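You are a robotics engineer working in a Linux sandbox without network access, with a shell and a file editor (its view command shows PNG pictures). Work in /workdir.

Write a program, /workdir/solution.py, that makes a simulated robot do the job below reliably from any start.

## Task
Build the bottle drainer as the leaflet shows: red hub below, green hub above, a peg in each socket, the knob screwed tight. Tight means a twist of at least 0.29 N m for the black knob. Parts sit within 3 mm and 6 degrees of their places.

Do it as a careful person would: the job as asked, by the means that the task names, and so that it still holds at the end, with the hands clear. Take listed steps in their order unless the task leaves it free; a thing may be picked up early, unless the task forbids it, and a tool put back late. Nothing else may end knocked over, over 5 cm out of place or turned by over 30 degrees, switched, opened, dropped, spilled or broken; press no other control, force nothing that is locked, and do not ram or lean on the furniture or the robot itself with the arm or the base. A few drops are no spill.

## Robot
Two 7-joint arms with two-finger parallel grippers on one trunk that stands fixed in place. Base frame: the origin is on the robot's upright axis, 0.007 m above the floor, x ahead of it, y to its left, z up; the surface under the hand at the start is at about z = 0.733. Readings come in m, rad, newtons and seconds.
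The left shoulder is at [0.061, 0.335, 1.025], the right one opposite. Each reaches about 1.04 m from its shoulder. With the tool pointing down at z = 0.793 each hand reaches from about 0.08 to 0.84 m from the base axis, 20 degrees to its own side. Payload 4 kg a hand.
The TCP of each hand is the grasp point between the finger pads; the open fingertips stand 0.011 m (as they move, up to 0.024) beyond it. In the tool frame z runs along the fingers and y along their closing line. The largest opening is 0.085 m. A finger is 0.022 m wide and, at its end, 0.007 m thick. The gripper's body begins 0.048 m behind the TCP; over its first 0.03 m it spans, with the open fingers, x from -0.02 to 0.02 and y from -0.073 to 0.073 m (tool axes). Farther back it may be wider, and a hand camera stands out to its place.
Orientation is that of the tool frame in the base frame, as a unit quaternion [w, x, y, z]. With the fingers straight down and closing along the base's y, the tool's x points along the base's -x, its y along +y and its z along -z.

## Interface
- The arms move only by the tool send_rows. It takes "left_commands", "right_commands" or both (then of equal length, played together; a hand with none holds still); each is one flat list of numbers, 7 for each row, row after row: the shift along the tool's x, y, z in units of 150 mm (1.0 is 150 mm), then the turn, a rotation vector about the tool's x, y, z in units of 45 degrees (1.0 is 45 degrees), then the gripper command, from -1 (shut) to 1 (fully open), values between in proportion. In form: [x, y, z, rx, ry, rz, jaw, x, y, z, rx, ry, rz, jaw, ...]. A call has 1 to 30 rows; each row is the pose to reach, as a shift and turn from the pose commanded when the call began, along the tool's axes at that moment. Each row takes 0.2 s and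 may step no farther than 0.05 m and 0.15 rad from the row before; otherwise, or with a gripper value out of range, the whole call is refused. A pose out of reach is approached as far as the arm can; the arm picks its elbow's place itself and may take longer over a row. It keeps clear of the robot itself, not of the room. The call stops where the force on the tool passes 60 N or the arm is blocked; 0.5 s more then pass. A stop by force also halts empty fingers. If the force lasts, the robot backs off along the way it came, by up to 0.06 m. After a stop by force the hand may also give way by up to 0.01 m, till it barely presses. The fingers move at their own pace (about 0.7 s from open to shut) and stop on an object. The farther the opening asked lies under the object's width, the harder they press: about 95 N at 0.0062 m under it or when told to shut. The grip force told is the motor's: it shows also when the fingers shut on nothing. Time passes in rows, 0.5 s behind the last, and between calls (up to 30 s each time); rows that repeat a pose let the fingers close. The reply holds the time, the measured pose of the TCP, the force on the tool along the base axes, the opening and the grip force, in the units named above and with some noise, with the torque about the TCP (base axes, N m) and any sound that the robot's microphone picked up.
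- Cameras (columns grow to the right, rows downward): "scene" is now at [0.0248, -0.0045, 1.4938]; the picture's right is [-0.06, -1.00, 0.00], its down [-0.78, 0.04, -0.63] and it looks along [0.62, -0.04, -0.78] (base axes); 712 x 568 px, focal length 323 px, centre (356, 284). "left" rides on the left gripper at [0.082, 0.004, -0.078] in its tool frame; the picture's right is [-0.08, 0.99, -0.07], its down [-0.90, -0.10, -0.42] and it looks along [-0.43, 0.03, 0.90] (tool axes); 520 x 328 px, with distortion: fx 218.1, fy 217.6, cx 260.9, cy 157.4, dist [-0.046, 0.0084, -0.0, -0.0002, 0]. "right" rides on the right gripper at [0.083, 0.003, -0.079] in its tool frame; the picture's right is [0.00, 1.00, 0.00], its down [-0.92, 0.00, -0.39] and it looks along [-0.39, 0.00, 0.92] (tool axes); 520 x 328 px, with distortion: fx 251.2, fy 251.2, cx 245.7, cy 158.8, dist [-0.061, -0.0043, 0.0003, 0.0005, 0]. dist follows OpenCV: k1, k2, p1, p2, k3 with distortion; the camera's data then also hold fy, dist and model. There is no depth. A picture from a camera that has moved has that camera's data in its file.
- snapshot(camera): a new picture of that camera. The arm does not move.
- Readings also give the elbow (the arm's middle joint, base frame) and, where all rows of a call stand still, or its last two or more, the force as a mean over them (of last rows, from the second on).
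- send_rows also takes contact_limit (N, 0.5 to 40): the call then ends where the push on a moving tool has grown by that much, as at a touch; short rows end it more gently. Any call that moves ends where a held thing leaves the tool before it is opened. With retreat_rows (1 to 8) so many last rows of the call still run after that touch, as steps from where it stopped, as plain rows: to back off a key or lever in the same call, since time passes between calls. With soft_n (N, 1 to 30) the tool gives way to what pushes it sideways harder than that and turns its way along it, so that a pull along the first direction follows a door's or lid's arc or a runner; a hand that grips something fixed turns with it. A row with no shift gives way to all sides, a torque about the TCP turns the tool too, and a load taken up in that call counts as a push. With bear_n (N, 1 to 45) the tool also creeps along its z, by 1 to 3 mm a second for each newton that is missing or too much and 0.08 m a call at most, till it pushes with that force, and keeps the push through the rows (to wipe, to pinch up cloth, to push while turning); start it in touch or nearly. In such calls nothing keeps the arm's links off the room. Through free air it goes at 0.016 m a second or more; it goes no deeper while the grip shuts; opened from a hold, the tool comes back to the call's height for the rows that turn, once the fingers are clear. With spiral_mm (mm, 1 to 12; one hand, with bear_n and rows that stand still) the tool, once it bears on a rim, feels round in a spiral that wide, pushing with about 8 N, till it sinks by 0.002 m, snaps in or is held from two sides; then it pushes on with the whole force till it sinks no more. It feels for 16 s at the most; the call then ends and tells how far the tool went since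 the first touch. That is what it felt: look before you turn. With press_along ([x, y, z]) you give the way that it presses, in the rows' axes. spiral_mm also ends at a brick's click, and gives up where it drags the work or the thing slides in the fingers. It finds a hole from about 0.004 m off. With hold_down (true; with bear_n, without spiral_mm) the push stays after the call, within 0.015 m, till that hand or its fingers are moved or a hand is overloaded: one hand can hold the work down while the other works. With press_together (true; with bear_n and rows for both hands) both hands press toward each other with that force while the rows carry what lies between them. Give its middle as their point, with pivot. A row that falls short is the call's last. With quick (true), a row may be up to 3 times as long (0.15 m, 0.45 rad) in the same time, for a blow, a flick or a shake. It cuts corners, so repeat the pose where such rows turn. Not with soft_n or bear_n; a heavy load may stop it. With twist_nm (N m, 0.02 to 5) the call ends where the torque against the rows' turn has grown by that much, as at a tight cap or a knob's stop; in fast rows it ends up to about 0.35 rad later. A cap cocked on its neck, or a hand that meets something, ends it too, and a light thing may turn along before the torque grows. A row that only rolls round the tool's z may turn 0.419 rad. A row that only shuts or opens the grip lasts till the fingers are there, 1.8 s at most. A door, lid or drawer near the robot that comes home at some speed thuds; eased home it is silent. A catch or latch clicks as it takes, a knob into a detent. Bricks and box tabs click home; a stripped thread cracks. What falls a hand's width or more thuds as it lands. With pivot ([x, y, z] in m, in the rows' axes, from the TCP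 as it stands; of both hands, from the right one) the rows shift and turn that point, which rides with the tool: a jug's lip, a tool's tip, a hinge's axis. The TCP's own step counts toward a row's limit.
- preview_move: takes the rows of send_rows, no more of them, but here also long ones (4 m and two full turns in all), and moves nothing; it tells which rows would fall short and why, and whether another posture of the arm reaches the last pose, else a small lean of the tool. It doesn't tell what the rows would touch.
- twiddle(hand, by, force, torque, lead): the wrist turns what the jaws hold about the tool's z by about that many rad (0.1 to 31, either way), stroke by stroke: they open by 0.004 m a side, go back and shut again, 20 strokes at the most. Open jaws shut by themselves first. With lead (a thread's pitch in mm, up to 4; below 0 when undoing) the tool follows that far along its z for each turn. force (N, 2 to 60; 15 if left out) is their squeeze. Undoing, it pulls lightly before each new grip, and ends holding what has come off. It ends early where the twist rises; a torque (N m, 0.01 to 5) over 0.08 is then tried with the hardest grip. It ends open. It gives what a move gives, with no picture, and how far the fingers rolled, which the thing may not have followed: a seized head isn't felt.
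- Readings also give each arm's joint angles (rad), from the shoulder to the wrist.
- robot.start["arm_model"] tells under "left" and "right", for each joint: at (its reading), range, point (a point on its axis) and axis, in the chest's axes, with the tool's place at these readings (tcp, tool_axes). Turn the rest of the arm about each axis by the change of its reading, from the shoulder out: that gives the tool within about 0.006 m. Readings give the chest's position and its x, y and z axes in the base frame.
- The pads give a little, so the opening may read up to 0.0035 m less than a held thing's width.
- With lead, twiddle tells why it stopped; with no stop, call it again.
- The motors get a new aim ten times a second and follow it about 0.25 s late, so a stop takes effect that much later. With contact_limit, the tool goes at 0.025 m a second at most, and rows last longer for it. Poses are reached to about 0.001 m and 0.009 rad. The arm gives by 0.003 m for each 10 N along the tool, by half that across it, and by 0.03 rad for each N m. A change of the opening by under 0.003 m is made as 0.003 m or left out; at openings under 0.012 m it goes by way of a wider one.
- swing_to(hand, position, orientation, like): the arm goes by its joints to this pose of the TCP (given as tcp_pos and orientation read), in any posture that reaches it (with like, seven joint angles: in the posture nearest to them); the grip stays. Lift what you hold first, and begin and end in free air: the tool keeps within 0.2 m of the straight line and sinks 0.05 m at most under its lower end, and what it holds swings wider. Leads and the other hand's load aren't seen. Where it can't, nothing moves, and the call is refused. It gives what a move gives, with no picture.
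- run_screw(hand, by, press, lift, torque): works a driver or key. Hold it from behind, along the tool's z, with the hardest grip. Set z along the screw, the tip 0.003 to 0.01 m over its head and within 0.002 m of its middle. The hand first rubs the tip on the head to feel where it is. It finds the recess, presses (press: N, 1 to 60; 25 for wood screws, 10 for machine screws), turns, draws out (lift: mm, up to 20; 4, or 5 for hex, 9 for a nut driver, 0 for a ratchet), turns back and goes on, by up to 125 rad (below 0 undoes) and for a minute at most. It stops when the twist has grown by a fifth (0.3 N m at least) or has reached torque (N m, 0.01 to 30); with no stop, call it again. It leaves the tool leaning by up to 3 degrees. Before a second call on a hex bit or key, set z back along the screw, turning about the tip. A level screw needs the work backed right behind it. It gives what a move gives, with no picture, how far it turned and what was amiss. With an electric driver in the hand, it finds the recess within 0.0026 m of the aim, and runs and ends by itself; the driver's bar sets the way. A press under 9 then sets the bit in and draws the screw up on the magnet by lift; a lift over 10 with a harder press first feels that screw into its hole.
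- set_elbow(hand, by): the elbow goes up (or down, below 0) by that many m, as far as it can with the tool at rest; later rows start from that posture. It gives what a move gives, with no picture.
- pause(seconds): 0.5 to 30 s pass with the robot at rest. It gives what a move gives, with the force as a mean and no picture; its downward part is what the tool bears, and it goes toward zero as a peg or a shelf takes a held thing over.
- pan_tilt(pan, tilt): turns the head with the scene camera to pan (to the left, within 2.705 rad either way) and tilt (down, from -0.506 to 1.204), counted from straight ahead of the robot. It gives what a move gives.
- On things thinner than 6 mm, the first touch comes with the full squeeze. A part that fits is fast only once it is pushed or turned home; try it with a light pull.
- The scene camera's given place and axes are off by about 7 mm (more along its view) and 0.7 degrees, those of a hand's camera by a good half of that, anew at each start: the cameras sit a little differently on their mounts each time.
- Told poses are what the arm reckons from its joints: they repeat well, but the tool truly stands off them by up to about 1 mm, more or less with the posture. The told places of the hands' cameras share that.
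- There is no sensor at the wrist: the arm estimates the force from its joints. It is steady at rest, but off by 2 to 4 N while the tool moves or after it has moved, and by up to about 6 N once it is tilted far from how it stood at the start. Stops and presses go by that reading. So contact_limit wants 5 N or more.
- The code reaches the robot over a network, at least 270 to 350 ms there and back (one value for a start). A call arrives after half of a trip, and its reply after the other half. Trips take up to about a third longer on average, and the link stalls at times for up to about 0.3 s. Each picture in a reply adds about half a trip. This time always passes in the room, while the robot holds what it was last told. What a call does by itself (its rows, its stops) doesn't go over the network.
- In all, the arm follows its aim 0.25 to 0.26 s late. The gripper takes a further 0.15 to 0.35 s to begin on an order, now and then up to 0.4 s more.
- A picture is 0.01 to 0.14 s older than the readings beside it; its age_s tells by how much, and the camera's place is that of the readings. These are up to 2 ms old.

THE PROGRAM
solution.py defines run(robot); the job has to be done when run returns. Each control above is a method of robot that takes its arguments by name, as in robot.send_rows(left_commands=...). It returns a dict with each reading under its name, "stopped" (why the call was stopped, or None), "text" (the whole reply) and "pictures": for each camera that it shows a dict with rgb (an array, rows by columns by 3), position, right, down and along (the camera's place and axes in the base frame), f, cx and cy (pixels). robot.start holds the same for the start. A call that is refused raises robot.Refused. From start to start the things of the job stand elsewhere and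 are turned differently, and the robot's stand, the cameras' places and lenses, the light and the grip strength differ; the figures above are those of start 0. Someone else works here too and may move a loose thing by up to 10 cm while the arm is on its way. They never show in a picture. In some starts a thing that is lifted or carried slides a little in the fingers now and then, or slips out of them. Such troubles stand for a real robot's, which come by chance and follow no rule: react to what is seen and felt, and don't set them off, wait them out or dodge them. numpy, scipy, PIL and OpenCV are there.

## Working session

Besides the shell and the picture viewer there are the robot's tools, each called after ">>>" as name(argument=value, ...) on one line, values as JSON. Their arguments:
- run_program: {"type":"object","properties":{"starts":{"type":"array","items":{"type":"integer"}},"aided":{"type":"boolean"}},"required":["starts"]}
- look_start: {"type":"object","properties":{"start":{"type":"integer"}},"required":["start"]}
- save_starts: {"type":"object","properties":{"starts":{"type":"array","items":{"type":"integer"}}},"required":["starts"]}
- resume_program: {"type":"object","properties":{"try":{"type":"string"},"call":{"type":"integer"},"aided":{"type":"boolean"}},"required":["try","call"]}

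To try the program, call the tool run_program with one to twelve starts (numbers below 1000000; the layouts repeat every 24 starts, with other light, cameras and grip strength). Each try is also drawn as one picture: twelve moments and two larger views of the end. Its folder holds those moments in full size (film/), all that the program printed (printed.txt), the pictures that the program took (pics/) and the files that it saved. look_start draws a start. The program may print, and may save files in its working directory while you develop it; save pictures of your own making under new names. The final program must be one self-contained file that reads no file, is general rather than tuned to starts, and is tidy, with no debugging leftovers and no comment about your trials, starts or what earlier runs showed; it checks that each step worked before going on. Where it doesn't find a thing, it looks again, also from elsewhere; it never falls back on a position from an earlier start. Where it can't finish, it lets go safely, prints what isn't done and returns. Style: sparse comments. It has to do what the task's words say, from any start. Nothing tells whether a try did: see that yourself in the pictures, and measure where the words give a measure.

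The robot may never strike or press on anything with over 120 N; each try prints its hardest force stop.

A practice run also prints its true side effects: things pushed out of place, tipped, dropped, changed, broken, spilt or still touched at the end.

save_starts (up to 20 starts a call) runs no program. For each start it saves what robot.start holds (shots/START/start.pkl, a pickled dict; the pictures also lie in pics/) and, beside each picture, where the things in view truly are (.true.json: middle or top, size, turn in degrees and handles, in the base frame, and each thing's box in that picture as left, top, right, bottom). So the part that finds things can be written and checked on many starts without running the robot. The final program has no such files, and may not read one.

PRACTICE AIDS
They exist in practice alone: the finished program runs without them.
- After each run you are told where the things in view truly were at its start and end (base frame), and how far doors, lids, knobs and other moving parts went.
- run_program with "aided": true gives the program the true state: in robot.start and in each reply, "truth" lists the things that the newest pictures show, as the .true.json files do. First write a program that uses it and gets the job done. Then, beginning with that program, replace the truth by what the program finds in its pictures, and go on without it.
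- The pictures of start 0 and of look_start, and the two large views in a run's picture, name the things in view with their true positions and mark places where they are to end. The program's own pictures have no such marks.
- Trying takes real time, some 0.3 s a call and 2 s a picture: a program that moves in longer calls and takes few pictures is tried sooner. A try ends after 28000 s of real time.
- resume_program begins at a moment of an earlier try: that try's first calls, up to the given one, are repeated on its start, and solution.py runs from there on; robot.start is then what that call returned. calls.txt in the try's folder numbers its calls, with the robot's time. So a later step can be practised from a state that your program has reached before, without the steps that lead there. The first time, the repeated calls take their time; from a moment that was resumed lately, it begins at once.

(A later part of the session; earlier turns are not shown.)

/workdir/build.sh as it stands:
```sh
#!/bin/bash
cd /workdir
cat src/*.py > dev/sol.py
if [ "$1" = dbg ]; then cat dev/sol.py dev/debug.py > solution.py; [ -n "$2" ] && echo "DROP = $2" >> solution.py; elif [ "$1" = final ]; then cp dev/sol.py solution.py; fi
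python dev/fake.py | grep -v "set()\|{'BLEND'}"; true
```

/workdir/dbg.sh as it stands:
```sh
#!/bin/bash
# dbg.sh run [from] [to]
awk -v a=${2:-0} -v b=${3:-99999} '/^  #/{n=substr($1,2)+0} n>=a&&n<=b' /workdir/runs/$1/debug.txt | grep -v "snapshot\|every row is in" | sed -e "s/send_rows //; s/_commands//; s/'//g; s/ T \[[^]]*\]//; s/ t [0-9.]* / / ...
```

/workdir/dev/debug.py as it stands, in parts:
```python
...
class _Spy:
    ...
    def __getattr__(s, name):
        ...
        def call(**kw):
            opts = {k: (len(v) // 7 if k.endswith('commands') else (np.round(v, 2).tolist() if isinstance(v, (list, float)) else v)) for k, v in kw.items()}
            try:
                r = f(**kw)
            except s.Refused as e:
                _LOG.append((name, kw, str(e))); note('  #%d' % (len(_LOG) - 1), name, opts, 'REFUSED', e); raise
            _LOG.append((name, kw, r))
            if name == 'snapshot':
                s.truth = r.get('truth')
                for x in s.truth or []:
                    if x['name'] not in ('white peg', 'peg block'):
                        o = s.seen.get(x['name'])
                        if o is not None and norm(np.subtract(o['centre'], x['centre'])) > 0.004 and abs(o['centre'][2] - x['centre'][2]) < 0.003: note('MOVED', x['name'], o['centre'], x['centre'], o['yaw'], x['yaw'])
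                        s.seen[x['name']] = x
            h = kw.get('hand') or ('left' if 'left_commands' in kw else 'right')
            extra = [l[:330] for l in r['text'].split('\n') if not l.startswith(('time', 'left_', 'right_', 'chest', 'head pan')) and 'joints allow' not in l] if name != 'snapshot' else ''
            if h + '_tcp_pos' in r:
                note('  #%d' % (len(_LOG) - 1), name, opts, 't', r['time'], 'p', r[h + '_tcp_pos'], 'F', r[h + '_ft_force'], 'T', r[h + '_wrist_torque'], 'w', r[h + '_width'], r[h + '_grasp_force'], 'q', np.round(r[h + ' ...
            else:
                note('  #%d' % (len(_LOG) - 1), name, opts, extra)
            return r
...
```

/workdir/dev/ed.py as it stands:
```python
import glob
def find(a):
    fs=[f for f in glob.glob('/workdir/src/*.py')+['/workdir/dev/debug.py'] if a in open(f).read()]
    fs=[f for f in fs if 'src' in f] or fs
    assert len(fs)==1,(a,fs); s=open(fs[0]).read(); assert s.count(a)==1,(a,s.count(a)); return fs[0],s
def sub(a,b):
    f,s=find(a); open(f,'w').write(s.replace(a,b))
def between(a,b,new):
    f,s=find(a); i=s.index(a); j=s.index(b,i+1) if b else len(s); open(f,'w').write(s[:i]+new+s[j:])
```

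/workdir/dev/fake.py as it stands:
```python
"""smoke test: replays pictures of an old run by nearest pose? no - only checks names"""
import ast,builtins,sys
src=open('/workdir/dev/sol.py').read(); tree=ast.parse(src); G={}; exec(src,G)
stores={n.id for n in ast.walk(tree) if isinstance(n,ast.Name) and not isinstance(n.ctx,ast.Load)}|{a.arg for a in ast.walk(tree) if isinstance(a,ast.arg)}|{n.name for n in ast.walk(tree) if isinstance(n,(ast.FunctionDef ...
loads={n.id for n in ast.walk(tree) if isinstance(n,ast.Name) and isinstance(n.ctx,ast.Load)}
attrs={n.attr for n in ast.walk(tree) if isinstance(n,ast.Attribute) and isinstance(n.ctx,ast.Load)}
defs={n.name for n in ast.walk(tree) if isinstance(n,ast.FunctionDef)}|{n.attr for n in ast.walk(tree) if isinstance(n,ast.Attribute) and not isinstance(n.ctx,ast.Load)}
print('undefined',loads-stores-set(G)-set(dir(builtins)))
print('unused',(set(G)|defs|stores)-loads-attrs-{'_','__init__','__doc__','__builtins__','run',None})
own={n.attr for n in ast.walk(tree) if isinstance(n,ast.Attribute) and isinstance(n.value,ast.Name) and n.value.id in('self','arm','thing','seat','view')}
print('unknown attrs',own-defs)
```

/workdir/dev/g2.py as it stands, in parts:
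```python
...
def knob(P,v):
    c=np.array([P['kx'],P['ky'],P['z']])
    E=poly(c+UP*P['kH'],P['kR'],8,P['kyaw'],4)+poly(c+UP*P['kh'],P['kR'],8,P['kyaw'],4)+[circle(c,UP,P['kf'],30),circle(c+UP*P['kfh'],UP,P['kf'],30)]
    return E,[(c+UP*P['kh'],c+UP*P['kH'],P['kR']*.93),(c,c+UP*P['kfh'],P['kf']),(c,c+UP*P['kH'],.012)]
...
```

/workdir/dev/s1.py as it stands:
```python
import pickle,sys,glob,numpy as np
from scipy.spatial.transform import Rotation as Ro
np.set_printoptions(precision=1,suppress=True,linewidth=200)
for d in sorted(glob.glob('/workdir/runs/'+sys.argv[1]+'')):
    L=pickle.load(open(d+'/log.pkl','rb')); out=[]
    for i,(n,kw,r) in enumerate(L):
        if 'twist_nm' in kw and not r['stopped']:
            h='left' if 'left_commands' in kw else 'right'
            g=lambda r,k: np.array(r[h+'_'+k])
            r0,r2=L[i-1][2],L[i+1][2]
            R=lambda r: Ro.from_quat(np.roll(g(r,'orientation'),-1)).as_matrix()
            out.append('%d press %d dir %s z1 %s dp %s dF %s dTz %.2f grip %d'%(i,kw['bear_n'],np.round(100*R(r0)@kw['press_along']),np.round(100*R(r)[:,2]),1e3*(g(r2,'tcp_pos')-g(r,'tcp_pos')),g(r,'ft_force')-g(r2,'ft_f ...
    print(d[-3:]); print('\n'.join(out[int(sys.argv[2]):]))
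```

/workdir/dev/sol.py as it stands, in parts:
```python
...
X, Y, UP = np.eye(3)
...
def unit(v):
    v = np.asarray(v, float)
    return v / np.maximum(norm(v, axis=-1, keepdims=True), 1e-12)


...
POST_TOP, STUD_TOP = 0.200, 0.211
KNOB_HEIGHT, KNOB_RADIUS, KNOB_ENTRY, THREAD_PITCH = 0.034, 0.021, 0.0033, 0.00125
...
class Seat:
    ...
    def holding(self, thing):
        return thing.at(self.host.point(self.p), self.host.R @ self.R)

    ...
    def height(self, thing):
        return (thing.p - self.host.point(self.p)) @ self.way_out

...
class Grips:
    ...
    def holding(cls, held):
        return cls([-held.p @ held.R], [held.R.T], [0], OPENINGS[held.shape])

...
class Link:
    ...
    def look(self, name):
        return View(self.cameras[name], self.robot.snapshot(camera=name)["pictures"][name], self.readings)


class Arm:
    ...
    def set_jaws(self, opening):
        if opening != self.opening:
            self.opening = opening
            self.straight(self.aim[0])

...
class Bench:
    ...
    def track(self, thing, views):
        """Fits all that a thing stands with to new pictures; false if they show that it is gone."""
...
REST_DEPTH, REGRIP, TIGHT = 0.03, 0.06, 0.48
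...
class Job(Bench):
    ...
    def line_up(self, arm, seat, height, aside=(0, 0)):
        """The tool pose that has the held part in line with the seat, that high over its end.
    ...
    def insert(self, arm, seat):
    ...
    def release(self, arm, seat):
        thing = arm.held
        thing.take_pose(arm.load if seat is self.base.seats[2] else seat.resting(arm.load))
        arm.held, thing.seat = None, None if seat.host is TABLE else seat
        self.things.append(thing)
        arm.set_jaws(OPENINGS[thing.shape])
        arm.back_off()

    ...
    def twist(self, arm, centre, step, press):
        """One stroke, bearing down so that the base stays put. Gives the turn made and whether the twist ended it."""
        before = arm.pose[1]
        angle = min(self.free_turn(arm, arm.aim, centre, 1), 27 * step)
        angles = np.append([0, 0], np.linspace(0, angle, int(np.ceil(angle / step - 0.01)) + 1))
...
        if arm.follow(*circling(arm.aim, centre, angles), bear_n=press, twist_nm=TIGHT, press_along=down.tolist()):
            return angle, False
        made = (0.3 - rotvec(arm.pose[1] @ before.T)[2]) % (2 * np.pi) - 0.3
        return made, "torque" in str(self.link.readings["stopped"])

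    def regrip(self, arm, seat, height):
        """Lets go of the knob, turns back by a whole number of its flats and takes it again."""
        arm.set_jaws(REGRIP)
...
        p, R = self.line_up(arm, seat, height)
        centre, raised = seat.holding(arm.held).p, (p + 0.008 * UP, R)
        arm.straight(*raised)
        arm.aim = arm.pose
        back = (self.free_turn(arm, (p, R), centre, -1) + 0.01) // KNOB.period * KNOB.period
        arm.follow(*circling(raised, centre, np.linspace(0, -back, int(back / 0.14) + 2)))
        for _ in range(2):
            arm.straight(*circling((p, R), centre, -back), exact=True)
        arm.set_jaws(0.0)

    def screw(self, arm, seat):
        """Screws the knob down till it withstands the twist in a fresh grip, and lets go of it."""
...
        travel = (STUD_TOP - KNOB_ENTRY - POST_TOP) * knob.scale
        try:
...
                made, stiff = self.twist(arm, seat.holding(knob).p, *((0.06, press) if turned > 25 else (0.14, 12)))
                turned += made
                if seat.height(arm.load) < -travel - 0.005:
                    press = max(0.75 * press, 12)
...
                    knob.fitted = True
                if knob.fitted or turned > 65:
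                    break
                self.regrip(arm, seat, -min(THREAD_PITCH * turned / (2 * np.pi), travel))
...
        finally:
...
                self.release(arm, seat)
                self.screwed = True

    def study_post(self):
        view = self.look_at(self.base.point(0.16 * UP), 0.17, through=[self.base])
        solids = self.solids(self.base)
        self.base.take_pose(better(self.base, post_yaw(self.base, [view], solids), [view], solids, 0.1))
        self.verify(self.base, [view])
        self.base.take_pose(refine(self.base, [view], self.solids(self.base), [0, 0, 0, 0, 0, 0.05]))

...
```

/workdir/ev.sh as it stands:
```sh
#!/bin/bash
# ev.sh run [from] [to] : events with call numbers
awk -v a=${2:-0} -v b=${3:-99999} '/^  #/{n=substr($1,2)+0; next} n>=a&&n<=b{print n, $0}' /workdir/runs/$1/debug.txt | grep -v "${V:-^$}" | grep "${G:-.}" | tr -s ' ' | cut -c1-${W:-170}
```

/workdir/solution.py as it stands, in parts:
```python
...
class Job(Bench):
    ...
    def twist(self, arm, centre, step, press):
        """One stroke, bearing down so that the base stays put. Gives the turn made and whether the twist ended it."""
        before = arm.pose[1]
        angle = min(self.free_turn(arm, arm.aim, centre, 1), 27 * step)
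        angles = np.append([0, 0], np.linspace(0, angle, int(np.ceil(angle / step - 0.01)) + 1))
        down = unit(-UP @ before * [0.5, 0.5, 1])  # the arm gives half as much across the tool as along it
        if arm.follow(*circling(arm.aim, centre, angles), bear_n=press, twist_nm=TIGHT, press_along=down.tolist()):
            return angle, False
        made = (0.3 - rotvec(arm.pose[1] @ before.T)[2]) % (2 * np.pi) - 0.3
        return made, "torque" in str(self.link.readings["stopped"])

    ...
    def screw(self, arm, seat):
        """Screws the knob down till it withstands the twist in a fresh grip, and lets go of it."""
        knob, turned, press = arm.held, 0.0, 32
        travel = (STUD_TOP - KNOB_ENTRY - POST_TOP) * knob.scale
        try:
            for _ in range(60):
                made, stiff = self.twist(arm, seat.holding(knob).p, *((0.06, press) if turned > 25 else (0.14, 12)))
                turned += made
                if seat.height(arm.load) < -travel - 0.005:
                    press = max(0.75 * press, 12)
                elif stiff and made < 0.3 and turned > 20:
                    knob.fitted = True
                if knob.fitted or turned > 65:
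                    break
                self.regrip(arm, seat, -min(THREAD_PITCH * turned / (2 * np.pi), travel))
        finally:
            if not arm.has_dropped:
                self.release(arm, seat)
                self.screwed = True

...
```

```bash
cd /workdir && python - <<'E'
import sys; sys.path.insert(0,'dev')
from ed import *
sub('''        down = unit(-UP @ before * [0.5, 0.5, 1])  # the arm gives half as much across the tool as along it
''','''        down = unit(0.22 * unit((arm.shoulder - centre) * [1, 1, 0]) - UP) @ before  # a pressing arm gives outward
''')
sub('''        p, R = self.line_up(arm, seat, height)
        centre, raised = seat.holding(arm.held).p, (p + 0.008 * UP, R)
        arm.set_jaws(REGRIP)
''','''        arm.set_jaws(REGRIP)
        self.track(self.base, [self.link.look(arm.hand)])
        p, R = self.line_up(arm, seat, height)
        centre, raised = seat.holding(arm.held).p, (p + 0.008 * UP, R)
''')
between('''        knob, turned, press = arm.held, 0.0, 32''','''    def study_post''','''        knob, turned, press, was_stiff = arm.held, 0.0, 32, False
        travel = (STUD_TOP - KNOB_ENTRY - POST_TOP) * knob.scale
        try:
            for _ in range(100):
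                made, stiff = self.twist(arm, seat.holding(knob).p, *((0.06, press) if turned > 25 else (0.14, 12)))
                turned += made
                if seat.height(arm.load) < -travel - 0.005:
                    press = max(0.75 * press, 12)
                elif stiff and was_stiff and made < 0.3 and turned > 20:
                    knob.fitted = True
                if knob.fitted or turned > 65:
                    break
                self.regrip(arm, seat, -min(THREAD_PITCH * turned / (2 * np.pi), travel))
                was_stiff = stiff
        finally:
            if turned > 10 or not arm.has_dropped:
                self.release(arm, seat)
                self.screwed = True

''')
E
./build.sh; for s in 121 118 126; do G="GRASP knob" ./ev.sh 020_start$s; done; W=100 ./dbg.sh 020_start121 322 333
```

```text
332 GRASP knob right
340 GRASP knob right
328 GRASP knob right
HOLD  phi 10 ag 0.72 vis 0.70 d [ 0.1 -0.4  0.1] r [ 0.1  0.  -0. ] | peg err [ 0.2 -0.4  0.2] tilt 
TRACK base True ag 0.61 vis 0.93 d [-0.5 -0.7 -0. ] r [ 0. -0. -0.] | green hub err [-1.6 -0.  -0.1]
  #323 {right: 1,contact_limit: 12} p [0.5592,0.0284,0.9819] F [-0.7,0.6,1.6] w 0.012 37.1 
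  #324 {right: 1,contact_limit: 12} p [0.5648,0.0262,0.9745] F [-2.5,1.4,1.9] w 0.012 36.4 
  #325 {right: 5,contact_limit: 8} p [0.5882,0.0208,0.9468] F [-6.4,1.6,8.1] w 0.012 36.6 
INSERTED peg green hub [0. 0.] h -0.7
  #326 {right: 1} p [0.5882,0.0206,0.9468] F [-1.7,2.0,2.8] w 0.0296 0.0 
  #327 {right: 5} p [0.5418,0.0316,0.9853] F [-1.8,0.2,1.7] w 0.0296 0.0 
TRACK base True ag 0.60 vis 0.95 d [ 0.2  0.1 -0. ] r [-0.   0.  -0.2] | peg err [-0.4 -0.7 -0.5] ti
CONFIRM ag 0.61 vis 0.79 h 0.1 | peg err [-0.3 -0.8 -0.2] tilt 42.6/42
  #330 {right: 1} p [0.542,0.0314,0.9851] F [-1.9,0.2,1.8] w 0.0656 0.1 
  #332 {right: 13} p [0.5894,-0.3208,0.828] F [-0.1,1.5,0.9] w 0.0656 0.0 
GRASP knob right
TRACK knob True ag 0.80 vis 1.00 d [-0.2  0.2 -0. ] r [ 0.  0. -0.] | knob err [-0.1 -0.2 -1. ] tilt
```

```bash
cd /workdir/dev && python resume.py 020_start121 329 && sed -n 328,331p ../runs/020_start121/calls.txt | cut -c1-120
```

```text
state at (329, 'snapshot')
328 580.8 s snapshot
329 582.3 s snapshot
330 584.1 s send_rows
331 584.5 s preview_move
```

>>> resume_program(try="020_start121", call=328, aided=true)

```text
start 121: the program ran to its end; ended at 1364 s after 421 calls; force stops 0; side effects: none; picture: runs/021_start121/film.png
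truly, at the start (base frame, m): drainer base middle [0.681, -0.007, 0.839], turned -45.0 degrees; white peg middle [0.566, 0.249, 0.804], turned 18.0 degrees; white peg middle [0.617, 0.245, 0.804], turned -72.0 degrees; white peg middle [0.668, 0.242, 0.804], turned -10.0 degrees; white peg middle [0.563, 0.2, 0.804], turned 89.0 degrees; white peg middle [0.614, 0.197, 0.804], turned 154.0 degrees; white peg middle [0.665, 0.194, 0.804], turned 93.0 degrees; red hub middle [0.459, 0.239, 0.775], turned -115.0 degrees; white peg middle [0.597, -0.221, 0.804], turned -53.0 degrees; white peg middle [0.648, -0.219, 0.804], turned -14.0 degrees; white peg middle [0.698, -0.216, 0.804], turned 75.0 degrees; white peg middle [0.599, -0.27, 0.804], turned -80.0 degrees; white peg middle [0.65, -0.268, 0.804], turned 22.0 degrees; white peg middle [0.701, -0.265, 0.804], turned -92.0 degrees; green hub middle [0.456, -0.083, 0.775], turned 173.0 degrees; black knob middle [0.602, -0.343, 0.749], turned -84.0 degrees
truly, at the end (base frame, m): drainer base middle [0.675, -0.015, 0.839], turned -44.0 degrees; white peg middle [0.605, -0.032, 0.826], turned -29.0 degrees; white peg middle [0.724, 0.037, 0.912], turned -91.0 degrees; white peg middle [0.654, 0.054, 0.912], turned -31.0 degrees; white peg middle [0.695, 0.053, 0.826], turned 89.0 degrees; white peg middle [0.744, -0.032, 0.912], turned 124.0 degrees; white peg middle [0.625, -0.067, 0.912], turned 31.0 degrees; red hub middle [0.675, -0.015, 0.806], turned 133.0 degrees; white peg middle [0.744, 0.001, 0.826], turned -21.0 degrees; white peg middle [0.626, 0.037, 0.826], turned 17.0 degrees; white peg middle [0.605, 0.002, 0.912], turned 103.0 degrees; white peg middle [0.724, -0.068, 0.826], turned -89.0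 degrees; white peg middle [0.654, -0.084, 0.826], turned -25.0 degrees; white peg middle [0.695, -0.084, 0.912], turned -31.0 degrees; green hub middle [0.675, -0.015, 0.892], turned -163.0 degrees; black knob middle [0.675, -0.015, 0.953], turned 3.0 degrees
The drainer is built and the knob is tight.
BALKED knob base  h 3.2 | MOVED drainer base [0.681, -0.007, 0.839] [0.674, -0.015, 0. | MOVED red hub [0.682, -0.007, 0.806] [0.674, -0.015, 0.806]  | MOVED green hub [0.682, -0.007, 0.892] [0.674, -0.015, 0.892
calls 422 real 1205 cpu 62
```

```bash
cd /workdir && G="TURNED\|MOVED dr\|STUD\|TRACK base\|BALK" W=130 ./ev.sh 021_start121 | sed 's/ r \[.*| base//; s/tilt 0.0.0//' | awk 'NR<14 || NR>80'; python dev/s1.py 021_start121 -6; W=330 ./dbg.sh 021_start121 9 18
```

```text
14 TRACK base True ag 0.66 vis 0.88 d [-0. -0.3 0. ] err [-0.1 -0.2 -0.1]  dyaw -1.4
20 BALKED knob base h 3.2
21 STUD d [-0.3 0. -0.9] r [0. 0. 0.] h -0.7 base err [-3.8 -8.6 -0.1]  dyaw -1.4
22 TURNED 0.70 False h -0.6
23 MOVED drainer base [0.681, -0.007, 0.839] [0.674, -0.015, 0.839] -45.0 -45.0
24 TRACK base True ag 0.62 vis 0.82 d [-3.4 0.8 0.3] err [-0.2 0.2 0.2]  dyaw -2.0
30 TURNED 0.79 False h 1.1
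32 TRACK base True ag 0.63 vis 0.82 d [0. 0. 0.1] err [-0.2 0.3 0.2]  dyaw -2.0
38 TURNED 0.79 False h -0.1
40 TRACK base True ag 0.62 vis 0.82 d [-0.1 -0.1 0. ] err [-0.3 0.1 0.3]  dyaw -2.0
46 TURNED 0.79 False h -0.4
48 TRACK base True ag 0.63 vis 0.82 d [-0.1 0.3 0. ] err [-0.4 0.5 0.3]  dyaw -1.9
54 TURNED 0.79 False h -0.4
326 TURNED 0.79 False h -6.7
328 TRACK base True ag 0.67 vis 0.82 d [ 0. 0.1 -0.1] err [-0.4 -0.2 -0.4]  dyaw -0.7
334 TURNED 0.79 False h -6.0
336 TRACK base True ag 0.68 vis 0.82 d [ 0.1 -0.2 -0. ] err [-0.3 -0.5 -0.4]  dyaw -0.7
342 TURNED 0.79 False h -7.4
344 TRACK base True ag 0.66 vis 0.82 d [-0.3 -0.1 0.1] err [-0.6 -0.6 -0.3]  dyaw -0.3
350 TURNED 0.79 False h -6.9
352 TRACK base True ag 0.67 vis 0.82 d [ 0.6 0.2 -0.1] err [-0. -0.4 -0.4]  dyaw -0.3
358 TURNED 0.79 False h -7.1
360 TRACK base True ag 0.64 vis 0.82 d [-0.2 -0. 0.1] err [-0.2 -0.4 -0.3]  dyaw -0.2
366 TURNED 0.79 False h -7.9
368 TRACK base True ag 0.65 vis 0.81 d [-0.1 0.1 -0.1] err [-0.3 -0.3 -0.4]  dyaw -0.2
374 TURNED 0.79 False h -7.0
376 TRACK base True ag 0.67 vis 0.82 d [0. 0.1 0.1] err [-0.3 -0.2 -0.3]  dyaw 0.0
382 TURNED 0.79 False h -7.5
384 TRACK base True ag 0.68 vis 0.82 d [ 0. -0.1 -0. ] err [-0.3 -0.4 -0.3]  dyaw 0.1
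390 TURNED 0.79 False h -8.0
392 TRACK base True ag 0.66 vis 0.81 d [-0.3 -0. 0.1] err [-0.5 -0.4 -0.3]  dyaw 0.1
398 TURNED 0.34 True h -8.1
400 TRACK base True ag 0.70 vis 0.77 d [-0.1 -0.4 0.2] err [-0.6 -0.9 -0.1]  dyaw 0.3
406 TURNED 0.17 True h -7.1
419 TRACK base True ag 0.65 vis 2.82 d [ 1.6 0.4 -0.4] err [ 0. -0.5 -0.5]  dyaw -0.0
419 TRACK base True ag 0.65 vis 2.83 d [-0. -0. -0.1] r [ 0. 0. -0.] | peg err [-0.8 -0.3 0.8] tilt 42.1/42
419 TRACK base True ag 0.65 vis 2.83 d [-0. -0. -0.1] r [0. 0. 0.] | peg err [-0.8 0.8 1.2] tilt 42.3/43
419 TRACK base True ag 0.65 vis 2.83 d [-0. 0. 0.] r [ 0. 0. -0.] | peg err [ 0.1 -0.2 0.7] tilt 42.5/43
419 TRACK base True ag 0.65 vis 2.83 d [-0. -0. -0.] r [0. 0. 0.] | peg err [0.5 0.4 0.1] tilt 42.8/43
419 TRACK base True ag 0.65 vis 2.83 d [-0. -0. -0.] r [ 0. 0. -0.] | peg err [-0.1 -0.6 0.1] tilt 42.9/43
419 TRACK base True ag 0.65 vis 2.83 d [ 0. -0. -0.] r [ 0. 0. -0.] | peg err [0.2 0.3 0.6] tilt 42.8/43
419 TRACK base True ag 0.65 vis 2.83 d [-0. -0. -0.] r [0. 0. 0.] | peg err [-1. 0.6 0.1] tilt 42.3/43
419 TRACK base True ag 0.65 vis 2.82 d [-0. -0. 0.] r [ 0. 0. -0.] | peg err [-1. -0.6 0.5] tilt 42.3/43
419 TRACK base True ag 0.66 vis 2.83 d [-0. 0. 0.] r [0. 0. 0.] | peg err [0. 1.3 1.1] tilt 42.0/43
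419 TRACK base True ag 0.66 vis 2.82 d [-0. 0. 0.] r [ 0. 0. -0.] | peg err [1.3 0.5 0. ] tilt 42.4/43
419 TRACK base True ag 0.67 vis 2.82 d [0. 0. 0.] r [0. 0. 0.] | peg err [-0. -1.6 0. ] tilt 42.5/43
419 TRACK base True ag 0.67 vis 2.82 d [-0. -0. 0.] r [ 0. 0. -0.] | peg err [ 0.4 -0.7 0.3] tilt 42.6/43
121
350 press 32 dir [-19. -10. -98.] z1 [ 26. -25. -93.] dp [ 0.   0.  -0.1] dF [ 5.5  2.4 32.7] dTz 0.08 grip 36
358 press 32 dir [-19. -10. -98.] z1 [ 26. -25. -93.] dp [ 0.   0.  -0.2] dF [ 3.6  1.1 33. ] dTz 0.05 grip 36
366 press 32 dir [-19. -10. -98.] z1 [ 26. -24. -93.] dp [0.  0.1 0. ] dF [ 5.4  4.2 32.3] dTz 0.13 grip 36
374 press 32 dir [-19. -10. -98.] z1 [ 27. -24. -93.] dp [ 0.1  0.  -0.1] dF [ 4.5  1.6 32. ] dTz 0.30 grip 36
382 press 32 dir [-19. -10. -98.] z1 [ 27. -25. -93.] dp [0.1 0.  0. ] dF [ 3.7  1.6 32.1] dTz 0.11 grip 36
390 press 32 dir [-19. -10. -98.] z1 [ 27. -24. -93.] dp [0.  0.1 0. ] dF [ 3.1  0.3 34. ] dTz 0.11 grip 36
  #9 {right: 1} p [0.5998,-0.3398,0.7678] F [-1.0,1.6,-1.8] w 0.0424 36.8 
  #10 {right: 4} p [0.5955,-0.3322,0.8063] F [-0.7,1.6,-1.3] w 0.0424 36.5 
HOLD  phi 20 ag 0.46 vis 1.00 d [0. 0. 0.] r [0. 0. 0.] | knob err [ 1.1 -2.2 -1.5] tilt 0.3/0 dyaw 0.0
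  #13 {right: 13} p [0.6747,-0.006,1.0054] F [0.1,0.5,-0.9] w 0.0424 36.1 
TRACK base True ag 0.66 vis 0.88 d [-0.  -0.3  0. ] r [-0.   0.  -0.2] | base err [-0.1 -0.2 -0.1] tilt 0.0/0 dyaw -1.4
  #15 {right: 1} p [0.6769,0.0011,1.0001] F [-2.3,-0.7,1.4] w 0.0424 36.8 
  #16 {right: 3,contact_limit: 8} p [0.6768,0.0019,0.9822] F [-2.0,-0.5,2.3] w 0.0424 36.4 ["stopped in row 3 (right hand): TOUCH
  #17 {right: 1} p [0.6765,0.0017,0.9895] F [-0.8,1.5,1.2] w 0.0424 36.3 
  #18 {right: 1} p [0.6749,-0.006,0.9892] F [-1.0,1.0,-0.9] w 0.0424 36.6 
```

```bash
cd /workdir && ./build.sh dbg && sed -i "s/if o is not None and norm(np.subtract(o\['centre'\], x\['centre'\])) > 0.004 and/if o is not None and (x['centre'][2] < 0.795 or 'base' in x['name']) and norm(np.subtract(o['centre'], x['centre'])) > 0.004 and/" dev/debug.py && ./build.sh dbg; rm -rf runs/01[0-2]_*/log.pkl; df -h /workdir | tail -1
```

```text
/dev/vda        252G  6.0G   76G   8% /
```

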